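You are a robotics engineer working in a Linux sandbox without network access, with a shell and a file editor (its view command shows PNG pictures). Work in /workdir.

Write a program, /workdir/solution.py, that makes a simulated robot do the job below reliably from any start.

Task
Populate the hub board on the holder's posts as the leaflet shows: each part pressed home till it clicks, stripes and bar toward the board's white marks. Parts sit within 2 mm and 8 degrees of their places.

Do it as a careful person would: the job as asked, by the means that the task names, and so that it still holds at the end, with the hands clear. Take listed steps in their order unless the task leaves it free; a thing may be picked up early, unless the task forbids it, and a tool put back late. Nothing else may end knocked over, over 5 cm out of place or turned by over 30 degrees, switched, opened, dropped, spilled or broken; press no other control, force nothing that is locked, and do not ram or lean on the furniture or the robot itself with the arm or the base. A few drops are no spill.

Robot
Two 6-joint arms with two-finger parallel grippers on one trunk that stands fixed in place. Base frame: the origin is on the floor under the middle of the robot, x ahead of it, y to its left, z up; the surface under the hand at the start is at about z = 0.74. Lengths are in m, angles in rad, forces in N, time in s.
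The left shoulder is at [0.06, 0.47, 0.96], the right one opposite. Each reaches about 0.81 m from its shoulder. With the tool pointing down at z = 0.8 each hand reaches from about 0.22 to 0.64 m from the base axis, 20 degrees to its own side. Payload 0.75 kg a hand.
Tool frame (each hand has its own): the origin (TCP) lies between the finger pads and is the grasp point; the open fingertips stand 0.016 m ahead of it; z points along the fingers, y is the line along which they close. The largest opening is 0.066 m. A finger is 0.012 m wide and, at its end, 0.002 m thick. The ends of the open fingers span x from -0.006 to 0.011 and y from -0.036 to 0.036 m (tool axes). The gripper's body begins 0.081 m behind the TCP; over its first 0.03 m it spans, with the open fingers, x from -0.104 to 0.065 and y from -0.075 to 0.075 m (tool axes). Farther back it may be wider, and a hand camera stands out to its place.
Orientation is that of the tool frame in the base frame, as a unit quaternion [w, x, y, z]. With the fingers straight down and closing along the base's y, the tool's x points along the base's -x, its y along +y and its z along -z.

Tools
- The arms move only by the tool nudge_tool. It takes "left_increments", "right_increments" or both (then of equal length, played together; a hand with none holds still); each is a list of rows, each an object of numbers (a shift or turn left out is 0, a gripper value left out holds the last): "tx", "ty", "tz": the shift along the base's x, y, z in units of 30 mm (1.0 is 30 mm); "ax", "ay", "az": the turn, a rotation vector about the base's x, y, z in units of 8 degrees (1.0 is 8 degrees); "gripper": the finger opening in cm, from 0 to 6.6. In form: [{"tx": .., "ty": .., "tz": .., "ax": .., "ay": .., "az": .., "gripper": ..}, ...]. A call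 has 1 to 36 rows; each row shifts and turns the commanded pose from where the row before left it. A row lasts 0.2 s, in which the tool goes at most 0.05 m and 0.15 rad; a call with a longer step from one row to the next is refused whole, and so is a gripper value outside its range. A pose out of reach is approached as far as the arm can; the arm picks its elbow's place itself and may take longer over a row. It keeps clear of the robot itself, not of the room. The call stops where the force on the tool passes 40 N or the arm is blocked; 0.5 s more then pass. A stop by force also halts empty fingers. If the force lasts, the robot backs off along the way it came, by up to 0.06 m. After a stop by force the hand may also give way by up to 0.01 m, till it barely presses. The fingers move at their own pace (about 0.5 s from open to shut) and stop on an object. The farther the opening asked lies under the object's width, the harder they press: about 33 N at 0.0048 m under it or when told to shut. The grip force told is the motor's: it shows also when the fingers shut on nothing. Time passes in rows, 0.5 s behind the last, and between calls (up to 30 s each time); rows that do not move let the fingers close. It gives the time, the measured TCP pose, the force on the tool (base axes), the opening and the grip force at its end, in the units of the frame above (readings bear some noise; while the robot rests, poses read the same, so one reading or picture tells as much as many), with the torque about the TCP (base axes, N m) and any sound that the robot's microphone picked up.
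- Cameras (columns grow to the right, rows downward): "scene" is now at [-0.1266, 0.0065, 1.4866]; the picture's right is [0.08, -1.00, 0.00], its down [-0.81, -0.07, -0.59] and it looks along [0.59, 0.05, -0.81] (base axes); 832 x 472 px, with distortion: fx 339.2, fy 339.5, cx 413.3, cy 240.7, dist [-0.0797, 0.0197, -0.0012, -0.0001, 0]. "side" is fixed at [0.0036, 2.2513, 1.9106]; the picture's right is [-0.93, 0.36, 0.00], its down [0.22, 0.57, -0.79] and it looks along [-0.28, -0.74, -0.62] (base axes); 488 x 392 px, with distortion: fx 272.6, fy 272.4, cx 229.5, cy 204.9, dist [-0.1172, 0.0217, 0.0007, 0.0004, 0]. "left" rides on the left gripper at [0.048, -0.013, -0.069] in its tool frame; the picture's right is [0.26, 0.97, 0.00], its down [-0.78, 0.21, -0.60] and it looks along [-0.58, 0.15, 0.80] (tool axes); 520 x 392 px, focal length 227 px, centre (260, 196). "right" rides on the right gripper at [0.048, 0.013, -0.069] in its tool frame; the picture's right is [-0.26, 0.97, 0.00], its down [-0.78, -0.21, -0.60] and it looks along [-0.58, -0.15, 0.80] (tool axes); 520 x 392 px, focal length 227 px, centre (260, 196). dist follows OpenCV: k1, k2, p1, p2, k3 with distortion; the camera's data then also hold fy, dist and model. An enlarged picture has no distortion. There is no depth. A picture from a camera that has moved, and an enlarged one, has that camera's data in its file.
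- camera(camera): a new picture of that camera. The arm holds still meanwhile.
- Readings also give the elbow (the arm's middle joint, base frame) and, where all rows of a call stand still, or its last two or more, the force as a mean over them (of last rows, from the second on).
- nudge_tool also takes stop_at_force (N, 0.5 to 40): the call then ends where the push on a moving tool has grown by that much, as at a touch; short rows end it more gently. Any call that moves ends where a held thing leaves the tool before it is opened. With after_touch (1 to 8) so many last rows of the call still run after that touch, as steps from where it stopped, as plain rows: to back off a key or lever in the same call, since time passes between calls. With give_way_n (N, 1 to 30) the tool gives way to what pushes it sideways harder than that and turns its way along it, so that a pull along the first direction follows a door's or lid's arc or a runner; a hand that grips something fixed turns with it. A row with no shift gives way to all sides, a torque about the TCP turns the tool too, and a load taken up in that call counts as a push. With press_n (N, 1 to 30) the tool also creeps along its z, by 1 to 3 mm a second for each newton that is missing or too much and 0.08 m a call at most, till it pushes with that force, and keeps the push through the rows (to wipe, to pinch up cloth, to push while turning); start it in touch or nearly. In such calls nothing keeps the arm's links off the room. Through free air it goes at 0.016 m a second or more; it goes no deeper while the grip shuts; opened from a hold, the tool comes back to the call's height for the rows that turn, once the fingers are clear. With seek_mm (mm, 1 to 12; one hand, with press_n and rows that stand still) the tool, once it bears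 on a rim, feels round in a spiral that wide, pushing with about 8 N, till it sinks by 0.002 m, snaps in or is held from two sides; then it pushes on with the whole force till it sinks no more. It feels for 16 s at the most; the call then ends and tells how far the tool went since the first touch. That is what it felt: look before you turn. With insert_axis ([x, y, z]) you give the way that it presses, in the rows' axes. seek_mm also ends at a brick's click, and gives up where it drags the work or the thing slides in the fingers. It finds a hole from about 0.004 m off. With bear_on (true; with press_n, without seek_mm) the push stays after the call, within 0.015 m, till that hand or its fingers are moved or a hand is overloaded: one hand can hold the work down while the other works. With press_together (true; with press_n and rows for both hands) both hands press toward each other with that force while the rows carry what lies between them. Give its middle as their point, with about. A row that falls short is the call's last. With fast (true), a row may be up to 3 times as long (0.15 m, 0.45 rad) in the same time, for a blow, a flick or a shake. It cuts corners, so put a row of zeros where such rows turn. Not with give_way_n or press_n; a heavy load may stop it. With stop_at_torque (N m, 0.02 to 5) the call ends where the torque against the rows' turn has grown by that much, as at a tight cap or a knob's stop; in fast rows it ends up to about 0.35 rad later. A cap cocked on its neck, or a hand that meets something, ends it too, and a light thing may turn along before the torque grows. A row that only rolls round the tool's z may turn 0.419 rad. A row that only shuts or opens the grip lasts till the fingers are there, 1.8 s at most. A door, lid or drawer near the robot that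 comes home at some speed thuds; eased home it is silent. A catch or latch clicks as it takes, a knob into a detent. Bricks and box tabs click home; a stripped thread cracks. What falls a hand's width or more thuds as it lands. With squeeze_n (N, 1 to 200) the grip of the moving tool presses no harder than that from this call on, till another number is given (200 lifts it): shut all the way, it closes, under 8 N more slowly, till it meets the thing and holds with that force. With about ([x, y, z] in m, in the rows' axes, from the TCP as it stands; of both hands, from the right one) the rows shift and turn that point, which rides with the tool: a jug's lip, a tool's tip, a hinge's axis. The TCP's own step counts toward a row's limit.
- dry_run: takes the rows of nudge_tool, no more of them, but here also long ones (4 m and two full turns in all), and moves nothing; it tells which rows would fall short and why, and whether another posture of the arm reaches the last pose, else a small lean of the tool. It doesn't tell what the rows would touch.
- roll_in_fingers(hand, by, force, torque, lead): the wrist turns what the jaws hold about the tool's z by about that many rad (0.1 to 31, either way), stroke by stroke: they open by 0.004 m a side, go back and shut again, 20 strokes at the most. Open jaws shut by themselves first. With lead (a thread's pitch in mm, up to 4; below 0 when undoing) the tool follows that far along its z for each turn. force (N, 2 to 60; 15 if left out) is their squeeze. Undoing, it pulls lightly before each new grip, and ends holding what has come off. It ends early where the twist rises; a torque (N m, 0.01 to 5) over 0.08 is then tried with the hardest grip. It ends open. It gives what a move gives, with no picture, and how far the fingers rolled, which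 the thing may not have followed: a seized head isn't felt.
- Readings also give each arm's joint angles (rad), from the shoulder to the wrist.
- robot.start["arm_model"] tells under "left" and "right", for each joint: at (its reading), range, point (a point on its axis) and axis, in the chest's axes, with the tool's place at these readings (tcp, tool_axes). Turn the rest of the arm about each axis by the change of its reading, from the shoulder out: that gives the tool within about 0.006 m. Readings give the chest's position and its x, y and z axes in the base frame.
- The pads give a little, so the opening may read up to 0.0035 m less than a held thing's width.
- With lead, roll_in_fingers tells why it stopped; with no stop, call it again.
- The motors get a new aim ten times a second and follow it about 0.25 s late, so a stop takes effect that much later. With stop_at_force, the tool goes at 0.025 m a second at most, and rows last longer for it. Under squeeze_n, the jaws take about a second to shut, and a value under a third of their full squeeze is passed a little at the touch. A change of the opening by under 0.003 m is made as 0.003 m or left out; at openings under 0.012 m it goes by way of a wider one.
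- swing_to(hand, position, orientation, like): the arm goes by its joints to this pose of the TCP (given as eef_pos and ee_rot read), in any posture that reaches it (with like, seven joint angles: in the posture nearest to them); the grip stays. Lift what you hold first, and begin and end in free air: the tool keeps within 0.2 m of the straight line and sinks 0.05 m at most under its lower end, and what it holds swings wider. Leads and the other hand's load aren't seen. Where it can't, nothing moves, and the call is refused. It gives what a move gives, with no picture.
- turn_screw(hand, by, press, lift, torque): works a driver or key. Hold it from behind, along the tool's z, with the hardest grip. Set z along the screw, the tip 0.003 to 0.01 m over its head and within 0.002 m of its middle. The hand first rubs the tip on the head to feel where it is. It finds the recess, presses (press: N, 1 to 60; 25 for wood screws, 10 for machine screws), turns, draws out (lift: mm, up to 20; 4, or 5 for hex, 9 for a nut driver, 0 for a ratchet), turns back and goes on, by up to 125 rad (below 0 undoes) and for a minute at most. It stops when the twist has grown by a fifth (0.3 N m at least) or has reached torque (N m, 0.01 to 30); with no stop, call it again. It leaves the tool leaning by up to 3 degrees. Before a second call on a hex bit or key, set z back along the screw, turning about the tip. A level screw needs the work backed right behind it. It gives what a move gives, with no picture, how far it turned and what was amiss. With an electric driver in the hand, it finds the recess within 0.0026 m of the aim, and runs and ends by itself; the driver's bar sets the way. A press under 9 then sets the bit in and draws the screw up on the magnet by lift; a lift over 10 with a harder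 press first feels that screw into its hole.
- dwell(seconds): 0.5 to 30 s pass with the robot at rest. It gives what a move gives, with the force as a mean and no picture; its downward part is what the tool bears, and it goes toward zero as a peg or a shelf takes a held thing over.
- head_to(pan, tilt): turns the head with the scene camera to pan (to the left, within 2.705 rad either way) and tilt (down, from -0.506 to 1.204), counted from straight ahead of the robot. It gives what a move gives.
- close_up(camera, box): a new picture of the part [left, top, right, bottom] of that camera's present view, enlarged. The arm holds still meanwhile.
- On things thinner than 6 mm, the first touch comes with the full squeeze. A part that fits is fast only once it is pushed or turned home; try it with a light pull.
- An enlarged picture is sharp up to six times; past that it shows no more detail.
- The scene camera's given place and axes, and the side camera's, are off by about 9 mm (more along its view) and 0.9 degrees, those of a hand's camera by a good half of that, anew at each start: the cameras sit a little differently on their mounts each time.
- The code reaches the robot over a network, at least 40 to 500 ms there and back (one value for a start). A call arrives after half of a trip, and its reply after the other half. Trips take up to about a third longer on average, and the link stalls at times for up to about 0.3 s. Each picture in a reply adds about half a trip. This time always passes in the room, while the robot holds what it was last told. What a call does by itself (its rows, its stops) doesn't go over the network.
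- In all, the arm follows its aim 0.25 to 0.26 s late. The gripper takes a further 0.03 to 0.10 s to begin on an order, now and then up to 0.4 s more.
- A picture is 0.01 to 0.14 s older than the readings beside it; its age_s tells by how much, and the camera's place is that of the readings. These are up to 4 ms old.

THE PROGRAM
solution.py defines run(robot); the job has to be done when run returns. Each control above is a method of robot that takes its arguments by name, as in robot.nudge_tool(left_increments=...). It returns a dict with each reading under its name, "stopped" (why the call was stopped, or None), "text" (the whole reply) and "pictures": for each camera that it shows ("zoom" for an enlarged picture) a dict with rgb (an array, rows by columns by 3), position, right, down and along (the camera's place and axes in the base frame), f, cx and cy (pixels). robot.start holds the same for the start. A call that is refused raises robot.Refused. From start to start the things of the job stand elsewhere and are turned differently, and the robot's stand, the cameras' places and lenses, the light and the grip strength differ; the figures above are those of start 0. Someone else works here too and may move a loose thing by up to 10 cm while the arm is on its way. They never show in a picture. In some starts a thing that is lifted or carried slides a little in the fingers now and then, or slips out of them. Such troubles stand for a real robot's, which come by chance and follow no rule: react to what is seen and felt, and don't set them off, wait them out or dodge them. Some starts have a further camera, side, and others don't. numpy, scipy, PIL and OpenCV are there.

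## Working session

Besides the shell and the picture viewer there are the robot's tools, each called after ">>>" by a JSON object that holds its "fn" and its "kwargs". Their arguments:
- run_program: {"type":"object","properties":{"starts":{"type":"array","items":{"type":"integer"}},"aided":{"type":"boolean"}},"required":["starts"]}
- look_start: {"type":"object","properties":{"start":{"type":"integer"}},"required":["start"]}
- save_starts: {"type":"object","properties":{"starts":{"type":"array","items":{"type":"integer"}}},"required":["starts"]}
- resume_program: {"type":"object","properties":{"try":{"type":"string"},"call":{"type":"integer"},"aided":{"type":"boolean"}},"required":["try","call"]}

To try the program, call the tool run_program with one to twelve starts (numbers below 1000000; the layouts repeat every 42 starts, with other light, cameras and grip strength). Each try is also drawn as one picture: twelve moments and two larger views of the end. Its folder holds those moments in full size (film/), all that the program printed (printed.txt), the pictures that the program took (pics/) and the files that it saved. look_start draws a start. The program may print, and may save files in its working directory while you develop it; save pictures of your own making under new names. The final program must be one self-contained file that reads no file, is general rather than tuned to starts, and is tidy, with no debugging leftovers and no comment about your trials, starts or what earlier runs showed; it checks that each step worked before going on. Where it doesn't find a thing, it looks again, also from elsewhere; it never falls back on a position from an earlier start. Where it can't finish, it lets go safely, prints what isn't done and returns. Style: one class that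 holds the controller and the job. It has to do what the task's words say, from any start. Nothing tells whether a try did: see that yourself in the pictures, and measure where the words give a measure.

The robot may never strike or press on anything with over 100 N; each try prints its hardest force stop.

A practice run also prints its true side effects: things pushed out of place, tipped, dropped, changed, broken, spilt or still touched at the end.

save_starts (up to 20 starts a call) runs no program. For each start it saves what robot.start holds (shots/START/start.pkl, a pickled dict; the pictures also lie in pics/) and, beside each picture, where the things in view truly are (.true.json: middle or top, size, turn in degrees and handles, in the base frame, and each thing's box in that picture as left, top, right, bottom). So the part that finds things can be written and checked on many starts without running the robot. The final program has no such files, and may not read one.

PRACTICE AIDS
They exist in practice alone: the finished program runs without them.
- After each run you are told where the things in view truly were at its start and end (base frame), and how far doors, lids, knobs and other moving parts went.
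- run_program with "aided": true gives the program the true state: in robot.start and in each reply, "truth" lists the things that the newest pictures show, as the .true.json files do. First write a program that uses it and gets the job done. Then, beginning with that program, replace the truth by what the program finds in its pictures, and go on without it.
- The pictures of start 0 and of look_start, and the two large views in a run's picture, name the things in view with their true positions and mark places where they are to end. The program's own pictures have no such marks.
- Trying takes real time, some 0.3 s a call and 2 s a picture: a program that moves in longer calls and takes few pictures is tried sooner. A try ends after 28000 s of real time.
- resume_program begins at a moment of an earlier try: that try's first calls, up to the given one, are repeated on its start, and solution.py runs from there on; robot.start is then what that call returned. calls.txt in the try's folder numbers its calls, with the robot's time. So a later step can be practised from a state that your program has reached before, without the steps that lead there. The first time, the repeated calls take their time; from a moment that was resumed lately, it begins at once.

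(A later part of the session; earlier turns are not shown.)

```bash
cd /workdir; cat src/c_vision.py
```

```text
# ---------------------------------------------------------------- pictures
# A picture has rgb, a camera matrix K and the camera's pose. A view is a piece of it, seen square on
# and scaled to mm at a point of interest, with its edge elements.

def project(picture, points):
    p = apply(inverse(picture.camera), points) @ picture.K.T
    return p[..., :2] / p[..., 2:]


def on_plane(picture, pixels, height):
    rays = np.c_[pixels, np.ones(len(pixels))] @ (picture.camera[:3, :3] @ np.linalg.inv(picture.K)).T
    return picture.camera[:3, 3] + rays * (height - picture.camera[2, 3]) / rays[:, 2:]


def warp(picture, matrix, size, rgb=None):
    """The picture resampled by a map from new to old pixels, and where it has content."""
    rgb = picture.rgb.astype(np.float32) if rgb is None else rgb
    image = cv2.warpPerspective(rgb, matrix, size, flags=cv2.INTER_CUBIC | cv2.WARP_INVERSE_MAP,
                                borderMode=cv2.BORDER_REPLICATE)
    inside = cv2.warpPerspective(np.ones(rgb.shape[:2], np.uint8), matrix, size,
                                 flags=cv2.INTER_NEAREST | cv2.WARP_INVERSE_MAP)
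    return np.clip(image, 0, 255), cv2.erode(inside, np.ones((7, 7)))


def from_above(picture, plane, size):
    """A map of the picture on a plane, one pixel to the mm, with the plane's origin in its middle."""
    T = inverse(picture.camera) @ plane @ shift(np.r_[-np.array(size) / 2, 0])
    return warp(picture, picture.K @ T[:3, [0, 1, 3]], size)


def colour_match(rgb, colour):
    """From 1 where pixels have this colour to -1 where they do not."""
    r, g, b = np.moveaxis(rgb, -1, 0)
    total = r + g + b + 30
    value = {'red': lambda: np.minimum((r - g) / total - .17, .1 - (g - b) / total) / .04,
             'copper': lambda: np.minimum((r - g) / total - .12, (g - b) / total - .05) / .04,
             'blue': lambda: ((b - g) / total - .22) / .06,
             'mat': lambda: ((b - r) / total - .07) / .04,
             'yellow': lambda: np.minimum((g - b) / total - .15, (r - g) / total + .03) / .04,
             'green': lambda: ((g - np.maximum(r, b)) / total - .04) / .04,
             'black': lambda: np.log(330 / total) / .3}[colour]()
    return np.clip(value, -1, 1)


def view_of(picture, point, half=22., doubt=.4):
    """The view of what lies within half of a point; doubt tells how far its aim may be off."""
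    centre, n = picture.camera[:3, 3], 352
    camera, distance, pitch = frame(point - centre, picture.camera[:3, 0], centre), norm(point - centre), 2 * half / n
    K = np.array([[distance / pitch, 0, n / 2 - .5], [0, distance / pitch, n / 2 - .5], [0, 0, 1]])
    density, rgb = picture.K[0, 0] / K[0, 0], picture.rgb.astype(np.float32)
    if density > 1.2:
        rgb = cv2.GaussianBlur(rgb, (0, 0), .45 * density)
    image, inside = warp(picture, picture.K @ (inverse(picture.camera) @ camera)[:3, :3] @ np.linalg.inv(K), (n, n), rgb)
    blur = max(1., 1 / density)
    smooth = cv2.GaussianBlur(np.sqrt(image + 8), (0, 0), .9 * blur)
    gx, gy = (cv2.Sobel(smooth, -1, a, 1 - a) / 8 for a in (1, 0))
    xx, yy, xy = (gx * gx).sum(2), (gy * gy).sum(2), (gx * gy).sum(2)
    slope = np.sqrt(np.hypot(xx - yy, 2 * xy))
    row, column = np.nonzero((slope > .03 / blur) & (inside > 0))
    normal = direction(.5 * np.arctan2(2 * xy, xx - yy)[row, column])[:, :2]
    far_before, before, peak, after, far_after = (
        map_coordinates(slope, [row + o * normal[:, 1], column + o * normal[:, 0]], order=1)
        for o in (-3.5 * blur, -1, 0, 1, 3.5 * blur))
    sharp = (peak - np.minimum(far_before, far_after)) * blur
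    keep = (peak > before) & (peak >= after) & (sharp > max(.05, 3 * np.median(slope) * blur)) & (sharp > .45 * peak * blur)
    offset = (before - after) / (2 * (before + after - 2 * peak) - 1e-9)
    points = (np.c_[column, row] + offset[:, None] * normal - n / 2 + .5) * pitch
    return Record(camera=camera, distance=distance, half=half, pitch=pitch, image=image.astype(np.uint8), inside=inside,
                  points=np.vstack([points[keep], (999, 999)]), normals=np.vstack([normal[keep], (1, 0)]),
                  strength=np.r_[np.sqrt(np.minimum(sharp[keep] / .25, 1)), 0], trees={}, doubt=doubt,
                  screens=placed(inverse(camera), picture.screens))


def sample(view, layer, uv):
    index = np.clip(((uv + view.half) / view.pitch).astype(int), 0, len(layer) - 1)
    return layer[index[..., 1], index[..., 0]]


def in_view(view, points):
    seen = apply(inverse(view.camera), points)
    return seen[..., :2] / seen[..., 2:] * view.distance


def within(corners, points, margin):
    """Whether points of a plane lie in the hull of some corners, widened by a margin."""
    sides = ConvexHull(corners).equations
    return (points @ sides[:, :2].T + sides[:, 2]).max(1) < margin


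def busyness(view, points):
    """The length of the edges round each point, as far as they do not all run the same way."""
    weight = np.exp(-cdist(in_view(view, points), view.points, 'sqeuclidean') / 72) * view.strength * view.pitch
    return weight.sum(1) - np.abs(weight @ (view.normals @ [1, 1j]) ** 2)


def in_sight(view, uv):
    return (np.abs(uv).max(-1) < view.half) * sample(view, view.inside, uv)


def nearest_edge(view, uv, normals, scale):
    """Distance to, and index of, the view's nearest edge element of like direction."""
    def key(p, n):
        return np.concatenate([p, scale * (n[..., :1] ** 2 - n[..., 1:] ** 2), 2 * scale * n[..., :1] * n[..., 1:]], -1)
    if scale not in view.trees:
        view.trees[scale] = cKDTree(key(view.points, view.normals))
    distance, index = view.trees[scale].query(key(uv, normals), distance_upper_bound=2 * scale)
    return np.minimum(distance, 99), np.minimum(index, len(view.points) - 1)


def behind_solids(solids, points, rays):
    """Whether the rays from these points run into one of a model's solids."""
    hidden, skin = np.zeros(points.shape[:-1], bool), .12
    rays = np.where(np.abs(rays) < 1e-6, 1e-6, rays)
    for x, y, bottom, top, a, b in solids:
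        p = points - np.float32([x, y, (bottom + top) / 2])
        halves = {2: (top - bottom) / 2, 0: a, 1: b} if b else {2: (top - bottom) / 2}
        spans = [(-p[..., i] / rays[..., i], (half - skin) / np.abs(rays[..., i])) for i, half in halves.items()]
        if not b:
            flat = (rays[..., :2] ** 2).sum(-1)
            middle = -(p * rays)[..., :2].sum(-1) / flat
            square = middle ** 2 - ((p[..., :2] ** 2).sum(-1) - (a - skin) ** 2) / flat
            spans.append((middle, np.sign(square) * np.sqrt(np.abs(square))))
        hidden |= np.min([m + w for m, w in spans], 0) > np.maximum(np.max([m - w for m, w in spans], 0), 0)
    return hidden


def behind_screens(screens, eye, points, skin=.25):
    """Whether points are hidden from an eye by a convex screen such as a finger."""
    rays = (points - eye).astype(np.float32)
    hidden = np.zeros(rays.shape[:-1], bool)
    for normals, offsets in screens:
        slope = rays @ normals.T.astype(np.float32)
        cut = (offsets - skin - eye @ normals.T).astype(np.float32) / np.where(np.abs(slope) < 1e-6, 1e-6, slope)
        hidden |= np.minimum(np.where(slope > 0, cut, 9).min(-1), .994) > np.where(slope < 0, cut, 0).max(-1)
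    return hidden


def draw(model, T, view):
    """Places, normals, visible weights and camera coordinates of a model's edges at the poses T."""
    edges, local = model.edges, (inverse(view.camera) @ T).astype(np.float32)
    rays = inverse(local)[:, None, :3, 3].astype(np.float32) - edges[:, :3]
    points = edges[:, :3] + edges[:, 6:7] * unit(np.cross(edges[:, 3:6], rays))
    seen = points @ local[:, :3, :3].transpose(0, 2, 1) + local[:, None, :3, 3]
    tangent = edges[:, 3:6] @ local[:, :3, :3].transpose(0, 2, 1)
    uv = seen[..., :2] / seen[..., 2:]
    along = tangent[..., :2] - uv * tangent[..., 2:]
    hidden = behind_solids(model.solids, points, rays) | behind_screens(view.screens, ORIGIN, seen)
    return uv * view.distance, unit(along)[..., ::-1] * [-1, 1], edges[:, 7] * norm(along) * ~hidden, seen


def paint_score(model, T, views):
    """How well the model's patches of colour agree with the views; white and dim count against the first patch."""
    score = np.zeros(len(T))
    for view in views:
        local, base = inverse(view.camera) @ T, None
        for colour, weight, patch in model.paint:
            seen, normals = apply(local, patch[:, :3]), patch[:, 3:] @ local[:, :3, :3].transpose(0, 2, 1)
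            uv = seen[..., :2] / seen[..., 2:] * view.distance
            facing = np.maximum(-(normals * unit(seen)).sum(-1) - .2, 0)
            facing = facing * in_sight(view, uv) * ~behind_screens(view.screens, ORIGIN, seen, -.4)
            rgb = sample(view, view.image, uv).astype(float)
            level = np.log(rgb.min(-1) + 10)
            if base is None:
                match, base = colour_match(rgb, colour), ((facing * level).sum(1) + 1.2) / (facing.sum(1) + .3)
            else:
                match = np.clip((level - base[:, None] - .45) / .3, -1, 1) * (1 if colour == 'white' else -1)
            score += weight * (facing * match).sum(1) / np.maximum(facing.sum(1), .15 * len(patch))
    return score


def refine(model, T, views, widths=(1, 1, .6, .6, .35, .35, .2, .2), doubt=None):
    """Draw the poses T onto the views' edges; doubt is their covariance (turn, then shift).

    The results come best first, each with its score and the share of its edges that were found.
    """
    start, T, n = T, T.copy(), 6 + 2 * len(views)
    prior = np.diag(np.r_[np.zeros(6), np.repeat([(.15 / view.doubt) ** 2 for view in views], 2)])
    prior = np.tile(prior, (len(T), 1, 1))
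    if doubt is not None:
        prior[:, :6, :6] = .15 ** 2 * np.linalg.inv(doubt)
    state = np.zeros((len(T), n))
    for width in np.multiply(widths, max(views[0].pitch / .15, 1)):
        middle = apply(T, model.middle)
        state[:, :6] = np.c_[twist(T @ inverse(start)), middle - apply(start, model.middle)]
        A, b = prior + np.diag([20.] * 3 + [.5] * (n - 3)), -(prior @ state[..., None])[..., 0]
        found = total = 0
        for i, view in enumerate(views):
            uv, normals, weight, seen = draw(model, T, view)
            uv = uv + state[:, None, 6 + 2 * i:8 + 2 * i]
            weight = weight * in_sight(view, uv)
            distance, index, use = np.full(weight.shape, 99.), np.zeros(weight.shape, int), weight > 0
            distance[use], index[use] = nearest_edge(view, uv[use], normals[use], max(1.5 * width, .4))
            pull = np.exp(-.5 * (distance / width) ** 2) * view.strength[index] * weight
            across = np.concatenate([normals, -(normals * uv).sum(-1, keepdims=True) / view.distance], -1)
            across = across * view.distance / seen[..., 2:] @ view.camera[:3, :3].T
            J = np.zeros(weight.shape + (n,))
            J[..., :3], J[..., 3:6] = np.cross(apply(view.camera, seen) - middle[:, None], across), across
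            J[..., 6 + 2 * i:8 + 2 * i] = normals
            A += (J * pull[..., None]).transpose(0, 2, 1) @ J
            b += np.einsum('hn,hnj->hj', pull * ((view.points[index] - uv) * normals).sum(-1), J)
            found, total = found + pull.sum(1), total + weight.sum(1)
        step = np.linalg.solve(A, b[..., None])[..., 0]
        T, state = shift(step[:, 3:6]) @ about(turn(step[:, :3]), middle) @ T, state + step
    score = found - .25 * total + paint_score(model, T, views) - 20 * np.einsum('hi,hij,hj->h', state, prior, state)
    return [Record(pose=T[i], score=score[i], share=found[i] / (total[i] + 1e-6), length=total[i])
            for i in np.argsort(-score)]


def search(model, T, views, reach, cell=.75, keep=16):
    """The most promising of the poses T, each shifted by up to reach to where it fits best."""
    k = int(np.ceil(reach / cell))
    steps = np.stack(grid(*[np.arange(-k, k + 1)] * 3), -1)
    steps = steps[norm(steps) <= k]
    scores = -.1 * norm(steps).astype(np.float32)
    for view in views:
        n = int(2 * view.half / cell)
        uv = np.stack(np.meshgrid(*[(np.arange(n) + .5) * cell - view.half] * 2), -1)
        shape, turns = (8, n, n, 2), direction(np.arange(8) * np.pi / 8)[:, None, None, :2]
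        distance, index = nearest_edge(view, np.broadcast_to(uv, shape), np.broadcast_to(turns, shape), cell * 4 / 3)
        field = (np.exp(-.5 * (distance / cell) ** 2) * view.strength[index] - .3) * in_sight(view, uv)
        field = np.pad(field.astype(np.float32), ((0, 0), (k, k), (k, k)))
        windows = np.lib.stride_tricks.sliding_window_view(field, (2 * k + 1,) * 2, (1, 2)).reshape(8 * n * n, -1)
        uv, normals, weight, _ = draw(model, T, view)
        i, j = np.nonzero(weight * (np.abs(uv).max(-1) < view.half))
        x, y = np.clip(((uv[i, j] + view.half) / cell).astype(int), 0, n - 1).T
        way = np.round(np.arctan2(normals[i, j, 1], normals[i, j, 0]) * 8 / np.pi).astype(int) % 8
        template = sparse.csr_matrix((weight[i, j].astype(np.float32), (i, (way * n + y) * n + x)), (len(T), 8 * n * n))
        x, y = np.round(steps @ view.camera[:3, :2]).astype(int).T + k
        scores = scores + (template @ windows)[:, y * (2 * k + 1) + x]
    T = shift(steps[scores.argmax(1)] * cell) @ T
    chosen = []
    for i in np.argsort(-scores.max(1) - paint_score(model, T, views))[:40 * keep]:
        if len(chosen) < keep and all(np.sum(T[i, :3, :3] * T[j, :3, :3]) < 2.92 for j in chosen):
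            chosen.append(i)
    return T[chosen]


def register(view, model, T, reach):
    """The shift of a view, across its line of sight, by which a model shows in it; and the edge length found."""
    uv, normals, weight, _ = (a[0] for a in draw(model, T[None], view))
    use = weight * in_sight(view, uv) > 0
    uv, normals, weight = uv[use], normals[use], weight[use]
    cell = max(.25, reach / 7)
    steps = np.stack(grid(*[np.arange(-reach, reach + .01, cell)] * 2), -1)[:, None]
    distance, index = nearest_edge(view, uv + steps, np.broadcast_to(normals, (len(steps),) + uv.shape), 2 * cell)
    offset = steps[np.argmax(np.exp(-.5 * (distance / cell) ** 2) * view.strength[index] @ weight), 0]
    for width in (cell, cell / 2, cell / 2, .15 + cell / 9, .1 + cell / 9):
        distance, index = nearest_edge(view, uv + offset, normals, max(2 * width, .4))
        pull = np.exp(-.5 * (distance / width) ** 2) * view.strength[index] * weight
        error = ((view.points[index] - uv - offset) * normals).sum(1)
        offset = offset + np.linalg.solve(normals.T * pull @ normals + .2 * np.eye(2), normals.T @ (pull * error))
    return view.camera[:3, :2] @ offset, np.linalg.eigvalsh(normals.T * pull @ normals)[0]


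def track(model, T, views, reach, doubt, normal=None):
    """The fit next to a pose, which first slides, in the plane with this normal, to where the first view shows it."""
    offset, ray = register(views[0], model, T, reach)[0], views[0].camera[:3, 2]
    if normal is not None:
        offset = offset - ray * (offset @ normal) / (ray @ normal)
    return refine(model, np.array([shift(offset) @ T, T]), views, doubt=doubt)[0]


def identify(views, point, kinds, leaning):
    """The best fit of a part of one of these kinds that lies, or may also lean, near a point."""
    fits = [Record(score=-np.inf, share=0)]
    for kind in kinds:
        colour, model, T = PARTS[kind].colour, part_model(kind), resting_attitudes(kind)
        if not colour or max((colour_match(view.image.astype(float), colour) > 0).mean() for view in views) > .003:
            if leaning:
                T = np.concatenate([T, pose(Rotation.random(1500, random_state=0).as_matrix())])
            fit = refine(model, search(model, shift(point - middle_of(kind, T)) @ T, views, 9), views)[0]
            fits.append(Record(kind=kind, pose=fit.pose, score=fit.score / len(views), share=fit.share))
    return max(fits, key=lambda fit: fit.score)


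def dark_spots(picture, radius):
    level = np.log(picture.rgb.astype(np.float32).sum(2) + 20)
    level = cv2.GaussianBlur(level, (0, 0), max(.7, .45 * radius))
    disc = cv2.getStructuringElement(cv2.MORPH_ELLIPSE, (2 * int(2 * radius) + 3,) * 2)
    depth = cv2.morphologyEx(level, cv2.MORPH_CLOSE, disc) - level
    floor = np.maximum(3 * cv2.blur(depth, (int(16 * radius) + 1,) * 2), .22)
    y, x = np.add(np.nonzero(((depth == cv2.dilate(depth, np.ones((3, 3)))) & (depth > floor))[3:-3, 3:-3]), 3)
    sides = ((depth[y, x - 1], depth[y, x + 1]), (depth[y - 1, x], depth[y + 1, x]))
    return np.c_[x, y] + np.stack([(a - b) / (2 * (a + b - 2 * depth[y, x]) - 1e-6) for a, b in sides], -1)


def find_holes(picture, holes, plate):
    """The camera's pose in the frame of a plate that lies roughly as given, from its pattern of holes."""
    local = Record(camera=inverse(plate) @ picture.camera, K=picture.K)
    spots = dark_spots(picture, .7 * picture.K[0, 0] / inverse(local.camera)[2, 3])
    flat = on_plane(local, spots, 0)[:, :2]
    flat, guesses, best = flat[norm(flat) < 110], [], None
    if len(flat) < 12:
        return None
    for angle, scale in product(np.radians(np.arange(-9, 10, 1.5)), np.arange(.82, 1.19, .03)):
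        pattern = scale * apply(spin(EZ, angle), holes)
        steps = (flat[:, None] - pattern[:, :2]).reshape(-1, 2)
        cells = (steps[np.abs(steps).max(1) < 40] // 2 + 20).astype(int) @ [40, 1]
        votes = cv2.blur(np.bincount(cells, minlength=1600).reshape(40, 40).astype(np.float32), (2, 2))
        peaks = (votes * (votes == cv2.dilate(votes, np.ones((9, 9))))).ravel()
        guesses += [(peaks[i], pattern + np.r_[2 * np.array(divmod(i, 40)) - 40, 0]) for i in np.argsort(-peaks)[:3]]
    tree, seen_from = cKDTree(spots), inverse(local.camera)
    for _, pattern in sorted(guesses, key=lambda guess: -guess[0])[:60]:
        uv, r, t = project(local, pattern), twist(seen_from)[:, None], seen_from[:3, 3:].copy()
        for gate in (7, 5, 4, 3, 2, 1.2, 1.2):
            distance, index = tree.query(uv)
            near = distance < gate
            if near.sum() < 12:
                break
            _, r, t = cv2.solvePnP(holes[near], spots[index[near]], picture.K, None, r, t, True)
            uv = cv2.projectPoints(holes, r, t, picture.K, None)[0][:, 0]
        else:
            score = np.exp(-2 * distance ** 2).sum()
            if score > (best.score if best else .6 * len(holes)):
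                best = Record(score=score, camera=inverse(shift(t[:, 0]) @ turn(r[:, 0])), centre=holes[near].mean(0))
    return best


def find_corners(picture, colour, size, near, extent=(800, 640)):
    """The corners of a rectangle of this colour and size that lies in the plane of the pose near, or None."""
    image, inside = from_above(picture, near, extent)
    mask = cv2.morphologyEx(((colour_match(image, colour) > 0) * inside).astype(np.uint8), cv2.MORPH_OPEN, np.ones((3, 3)))
    mask, found = cv2.morphologyEx(mask, cv2.MORPH_CLOSE, np.ones((5, 5))), []
    for contour in cv2.findContours(mask, cv2.RETR_EXTERNAL, cv2.CHAIN_APPROX_NONE)[0]:
        centre, sides, angle = cv2.minAreaRect(contour)
        quarters = round(angle / 90)
        sides = np.roll(sides, quarters)
        misfit = np.abs(sides / size - 1).max()
        if misfit < .13:
            found.append((misfit, shift([*centre, 0]) @ spin(EZ, np.radians(angle - 90 * quarters)), sides, contour[:, 0]))
    if not found:
        return None
    _, T, sides, contour = min(found, key=lambda plate: plate[0])
    points, lines = apply(inverse(T), np.c_[contour, 0 * contour[:, 0]])[:, :2], []
    for axis, sign in ((1, -1), (0, 1), (1, 1), (0, -1)):
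        along, out = points[:, 1 - axis], sign * points[:, axis]
        slope, level = grid(np.linspace(-.06, .06, 41), sides[axis] / 2 - np.arange(0, 14, .5))
        best = np.argmax(np.exp(-(out - level[:, None] - slope[:, None] * along) ** 2).sum(1))
        lines.append(np.r_[np.roll([sign, -slope[best]], axis), -level[best] - .5])
    corners = np.cross(np.roll(lines, 1, 0), lines)
    return apply(near @ shift(np.r_[-np.array(extent) / 2, 0]) @ T, corners / corners[:, 2:] - EZ)


def plate_pose(corners):
    return frame(EZ, corners[1] + corners[2] - corners[0] - corners[3], corners.mean(0))


def camera_by_corners(picture, seen, true):
    """The pose from which a picture was taken, given where it seems to show some corners and where they are."""
    start = inverse(picture.camera)
    _, r, t = cv2.solvePnP(true, project(picture, seen), picture.K, None, twist(start)[:, None], start[:3, 3:].copy(), True)
    return inverse(shift(t[:, 0]) @ turn(r[:, 0]))


def find_clutter(picture, mat, size):
    """The outlines of large things that lie on the table beside the mat."""
    image, inside = from_above(picture, mat, size)
    u, v = np.abs(np.meshgrid(*[np.arange(n) - n / 2 for n in size]))
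    beside = (inside > 0) & (u > MAT_SIZE[0] / 2 + 8) & (v < 215)
    level = np.log(cv2.GaussianBlur(image, (0, 0), 2) + 15)
    level -= np.median(level[beside & (u < MAT_SIZE[0] / 2 + 70)], 0)
    mask = (beside & (np.ptp(level, axis=2) > .35)).astype(np.uint8)
    mask = cv2.morphologyEx(cv2.morphologyEx(mask, cv2.MORPH_OPEN, np.ones((7, 7))), cv2.MORPH_CLOSE, np.ones((5, 5)))
    contours = [c[:, 0] for c in cv2.findContours(mask, cv2.RETR_EXTERNAL, cv2.CHAIN_APPROX_SIMPLE)[0] if cv2.contourArea(c) > 1500]
    return [apply(mat, np.c_[c - np.array(size) / 2, 0 * c[:, 0]]) for c in contours]


def odd_spots(picture, plane, size):
    """A map of how much each place on a plane differs from the lines of background that run through it."""
    image, inside = from_above(picture, plane, size)
    level = np.log(cv2.GaussianBlur(image, (0, 0), .8) + 15)
    level = level + 1.5 * (level - level.mean(2, keepdims=True))
    odd = np.min([norm(level - median_filter(level, shape)) for shape in ((51, 1, 1), (1, 51, 1))], 0)
    return cv2.GaussianBlur(np.minimum(odd, .5) * inside, (0, 0), 2.5)
```

```bash
cd /workdir; cat src/d_plan.py
```

```text
# ---------------------------------------------------------------- room for the hands
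# A relief is a map of the height of whatever stands on the table, one cell to the mm.

RELIEF_CORNER, RELIEF_SIZE = np.array([100, -560]), (800, 1120)
FINGER_ROOM = ((3., 0, 5.), (4., 1, 2.), (6., 2, .5), (9., 3, 0.))      # travel of the fingers, margin, cost
TIP_CLEARANCE = .85


def footprint(T, size):
    return apply(T, np.array([(-1, -1, 0), (1, -1, 0), (1, 1, 0), (-1, 1, 0)]) * np.r_[size[:2], 0] / 2)


def raise_relief(relief, points, height):
    cells = cv2.convexHull(np.round((points[:, :2] - RELIEF_CORNER)[:, ::-1]).astype(np.int32))
    x, y, w, h = cv2.boundingRect(np.clip(cells, 0, np.array(RELIEF_SIZE[::-1], np.int32) - 1))
    patch = cv2.fillConvexPoly(np.zeros((h, w), np.float32), cells - np.int32([x, y]), float(height))
    np.maximum(relief[y:y + h, x:x + w], patch, out=relief[y:y + h, x:x + w])


def widened(relief, radius):
    return cv2.dilate(relief, cv2.getStructuringElement(cv2.MORPH_ELLIPSE, (2 * radius + 1,) * 2))


def height_at(relief, points):
    x, y = (np.clip((points[..., i] - RELIEF_CORNER[i] + .5).astype(int), 0, RELIEF_SIZE[i] - 1) for i in (0, 1))
    return relief[x, y]


def headroom(relief, T, points):
    """How far points that ride with each of the poses stay above the relief."""
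    points = apply(T.astype(np.float32), points.astype(np.float32))
    return (points[..., 2] - height_at(relief, points)).min(-1)


# ---------------------------------------------------------------- holds
# A hold is a part's pose in the tool's frame. A set of holds has, for each, the width between the fingers and a cost.

def hold_set(holds, width, cost):
    return Record(hold=holds, width=np.broadcast_to(width, len(holds)), cost=np.broadcast_to(cost, len(holds)))


def subset(holds, index):
    return Record(**{name: values[index] for name, values in vars(holds).items()})


def joined(sets):
    return Record(**{name: np.concatenate([vars(one)[name] for one in sets]) for name in vars(sets[0])})


def with_cost(holds, cost, **fields):
    """Those holds whose cost stays finite with this added."""
    holds = Record(**{**vars(holds), **fields, 'cost': holds.cost + cost})
    return subset(holds, holds.cost < np.inf)


def with_slant(holds):
    """The holds, also slanted to either side by as much as the fingers toe in; that adds some reach."""
    return joined([with_cost(holds, 12 * abs(angle), hold=about(spin(EX, angle), TIP) @ holds.hold)
                   for angle in (0, -FLARE_INNER, FLARE_INNER)])


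def width_in(kind, holds):
    """The width of a part between the fingers."""
    return np.round(2 * np.ptp(apply(holds, hull_points(kind))[..., 1], axis=-1)) / 2


def bite(kind, holds):
    """The area of a part that the pads surely cover, and how far its middle lies beside the part's axis."""
    part, steps = PARTS[kind], np.linspace(-.43, .43, 7)
    core = np.array(part.size) * ((0, 0, 1) if part.round else {'chip': (1, 1, .5), 'crystal': (.8, .6, 1)}.get(kind, 1))
    points = np.unique(np.stack(grid(steps, steps, np.linspace(-.95, -.05, 10)), -1) * core, axis=0) + part.size[2] * EZ
    x, _, z = np.moveaxis(apply(holds.astype(np.float32), points.astype(np.float32)), -1, 0)
    back = TIP_END - z
    inside = np.min([back, x - TIP_LOW + FLARE_LOW * back, TIP_HIGH + FLARE_HIGH * back - x], 0)
    weight = np.clip((inside - 1) / 2 if part.round else (inside - .3) / 1.2, 0, 1)
    across = np.cross(holds[:, 1, :3], EZ)
    area = weight.mean(1) * core[2] * np.maximum(np.abs(across) @ core, 4)
    return area, np.abs((weight @ points * across).sum(1)) / (weight.sum(1) + 1e-6)


def bite_cost(kind, holds):
    area = bite(kind, holds)[0]
    return np.where(area > 4, 20 / (area + 1e-6), np.inf)


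@lru_cache(None)
def hold_family(kind, quarter):
    """The holds that squeeze a part along its x axis (quarter 0) or along its y axis (quarter 1)."""
    size = PARTS[kind].size
    low = CHIP_SPACER if kind == 'chip' else 0
    pitch, across, depth = grid(np.radians(np.arange(-180, 180, 10)), np.arange(-7.5, 8, 1.5), np.linspace(-.6, 1.2, 13))
    extent = np.maximum(np.abs(np.sin(pitch)) * size[1 - quarter] + np.abs(np.cos(pitch)) * (size[2] - low), 4.5) / 2
    holds = inverse(frame(-EZ, EY, (size[2] + low) / 2 * EZ) @ spin(EZ, -quarter * np.pi / 2) @ spin(EY, pitch)
                    @ shift(np.outer(across, EX) + np.outer(depth * extent, EZ) - TIP))
    return with_cost(hold_set(holds, size[quarter], 0.), bite_cost(kind, holds), aside=bite(kind, holds)[1])


def one_hold(kind, hold):
    area, aside = bite(kind, hold[None])
    return with_cost(hold_set(hold[None], width_in(kind, hold), 0.), 20 / (area + 2), aside=aside)


def square_holds(kind, angles, keep=lambda holds: slice(None)):
    """The holds that squeeze a part along directions at these angles from its x axis."""
    sets = []
    for angle in angles:
        quarter = 0 if PARTS[kind].round else round(angle / (np.pi / 2)) % 2
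        family = hold_family(kind, quarter)
        family = subset(family, keep(family))
        family.hold = family.hold @ spin(EZ, quarter * np.pi / 2 - angle)
        sets.append(family)
    return joined(sets)


def squeeze_angles(kind, count=24):
    count = count if PARTS[kind].round else 4
    return np.arange(count) * 2 * np.pi / count


def pressing_cost(holds):
    """What it costs that a part is held at a slant, or beside its axis, when it is pressed home."""
    slant = np.arccos(np.clip(-holds.hold[:, 2, 2], -1, 1))
    return np.where(slant < 1.2, (holds.aside / 2.2) ** 2 + 25 * np.maximum(slant - .7, 0) ** 2, np.inf)


def wobbly(kind, width):
    """Whether a part is held by rounded ends, between which a hard grip makes it roll over."""
    return (kind == 'crystal') & (width > 7)


@lru_cache(None)
def upright_holds(kind):
    """The holds from above that suit pressing a part home."""
    holds = square_holds(kind, squeeze_angles(kind), lambda holds: (holds.aside < 2.2) & (holds.hold[:, 2, 2] < -.55) & (
        np.arange(len(holds.cost)) % (3 if PARTS[kind].round else 1) == 0))
    return with_slant(holds) if kind == 'chip' else holds


def picking_holds(kind, T):
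    """The square holds by which a part at this pose can be taken from above."""
    angles = squeeze_angles(kind, 12)
    if PARTS[kind].round and abs(T[2, 2]) < .95:
        angles = np.arctan2(T[2, 1], T[2, 0]) + np.array([-1, 1]) * np.pi / 2
    holds = square_holds(kind, angles)
    tools = T @ inverse(holds.hold)
    holds = with_cost(holds, np.where((tools[:, 2, 2] < -.45) & (np.abs(tools[:, 2, 1]) < .6), 4 * tools[:, 2, 1] ** 2, np.inf))
    return with_slant(holds) if kind == 'chip' else holds


def level_tools(headings, pitches):
    """Orientations of the tool with the fingers side by side, leaning by each pitch toward each heading."""
    angle, pitch = grid(headings, pitches)
    return spin(EZ, angle) @ frame(-EZ, -EX) @ spin(EY, pitch)


def rough_holds(kind, T):
    """Holds from any side, good enough only for moving a part elsewhere."""
    tools = level_tools(np.arange(24) * np.pi / 12, np.radians(np.arange(-60, 61, 10)))
    points = apply(T, hull_points(kind))
    across, up = grid(np.arange(-4, 4.1, 2), (1., 2., 3.5, 6.))
    side = apply(inverse(tools), points)[..., 1]
    centre = apply(T, PARTS[kind].size[2] / 2 * EZ)
    centre = centre + tools[:, :3, 1] * ((side.max(1) + side.min(1)) / 2 - tools[:, :3, 1] @ centre)[:, None]
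    centre[:, 2] = points[:, 2].min() + np.abs(tools[:, 2, 0]) * (TIP_HIGH - TIP_LOW) / 2
    places = centre[:, None] + across[:, None] * np.cross(tools[:, None, :3, 1], EZ) + up[:, None] * EZ
    holds = inverse(shift(places) @ tools[:, None] @ shift(-TIP)).reshape(-1, 4, 4) @ T
    skew = 1 - np.abs(holds[:, 1, :3]).max(1)
    return with_cost(hold_set(holds, np.ceil(width_in(kind, holds) / 2) * 2, 3 + 8 * skew), bite_cost(kind, holds))


def board_holds():
    """The holds across the board's two headers."""
    tools = level_tools((0, np.pi), np.radians(np.arange(-65, 66, 5)))
    places = np.r_[CHIP_SEAT, 2.6] + np.outer(np.abs(tools[:, 2, 0]) * (TIP_HIGH - TIP_LOW) / 2, EZ)
    return with_slant(hold_set(inverse(shift(places) @ tools @ shift(-TIP)), 2 * HEADER_OFFSET + HEADER_SIZE[1], 0.))


def crossing_cost(hold, width, others):
    """What it costs one hand to take a part by each of the other holds while the second has this hold of it."""
    T = hold @ inverse(others.hold)
    balls = BALLS[2:, :3], BALLS[2:, 3]
    room = np.where(T[:, 2, 2] < .2, gap_between(balls, (apply(T, balls[0]), balls[1])) - 5, -1)
    for other_width in np.unique(others.width):
        live = np.flatnonzero((others.width == other_width) & (room > 0))
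        for D, a, b in ((T[live], width, other_width), (inverse(T[live]), other_width, width)):
            skin = apply(D.astype(np.float32), finger_skin(b - 1, 7.).astype(np.float32))
            room[live] = np.minimum(room[live], distance_to(finger_solids(a - 1, 7.), skin).min(-1))
    return np.where(room > .9, 3 * np.maximum(1 - room / 3.5, 0) ** 2, np.inf)


def hold_guesses(kind, gap):
    """Holds, centred between the fingertips, that agree with the opening that the fingers came to."""
    pitch, angle = grid(np.radians(np.arange(0, 360, 6)), squeeze_angles(kind, 18))
    holds = shift(TIP) @ inverse(spin(EZ, angle) @ frame(-EZ, EY, PARTS[kind].size[2] / 2 * EZ) @ spin(EY, pitch))
    misfit = np.abs(width_in(kind, holds) - 1 - gap)
    return holds[misfit < misfit.min() + 1.5]
```

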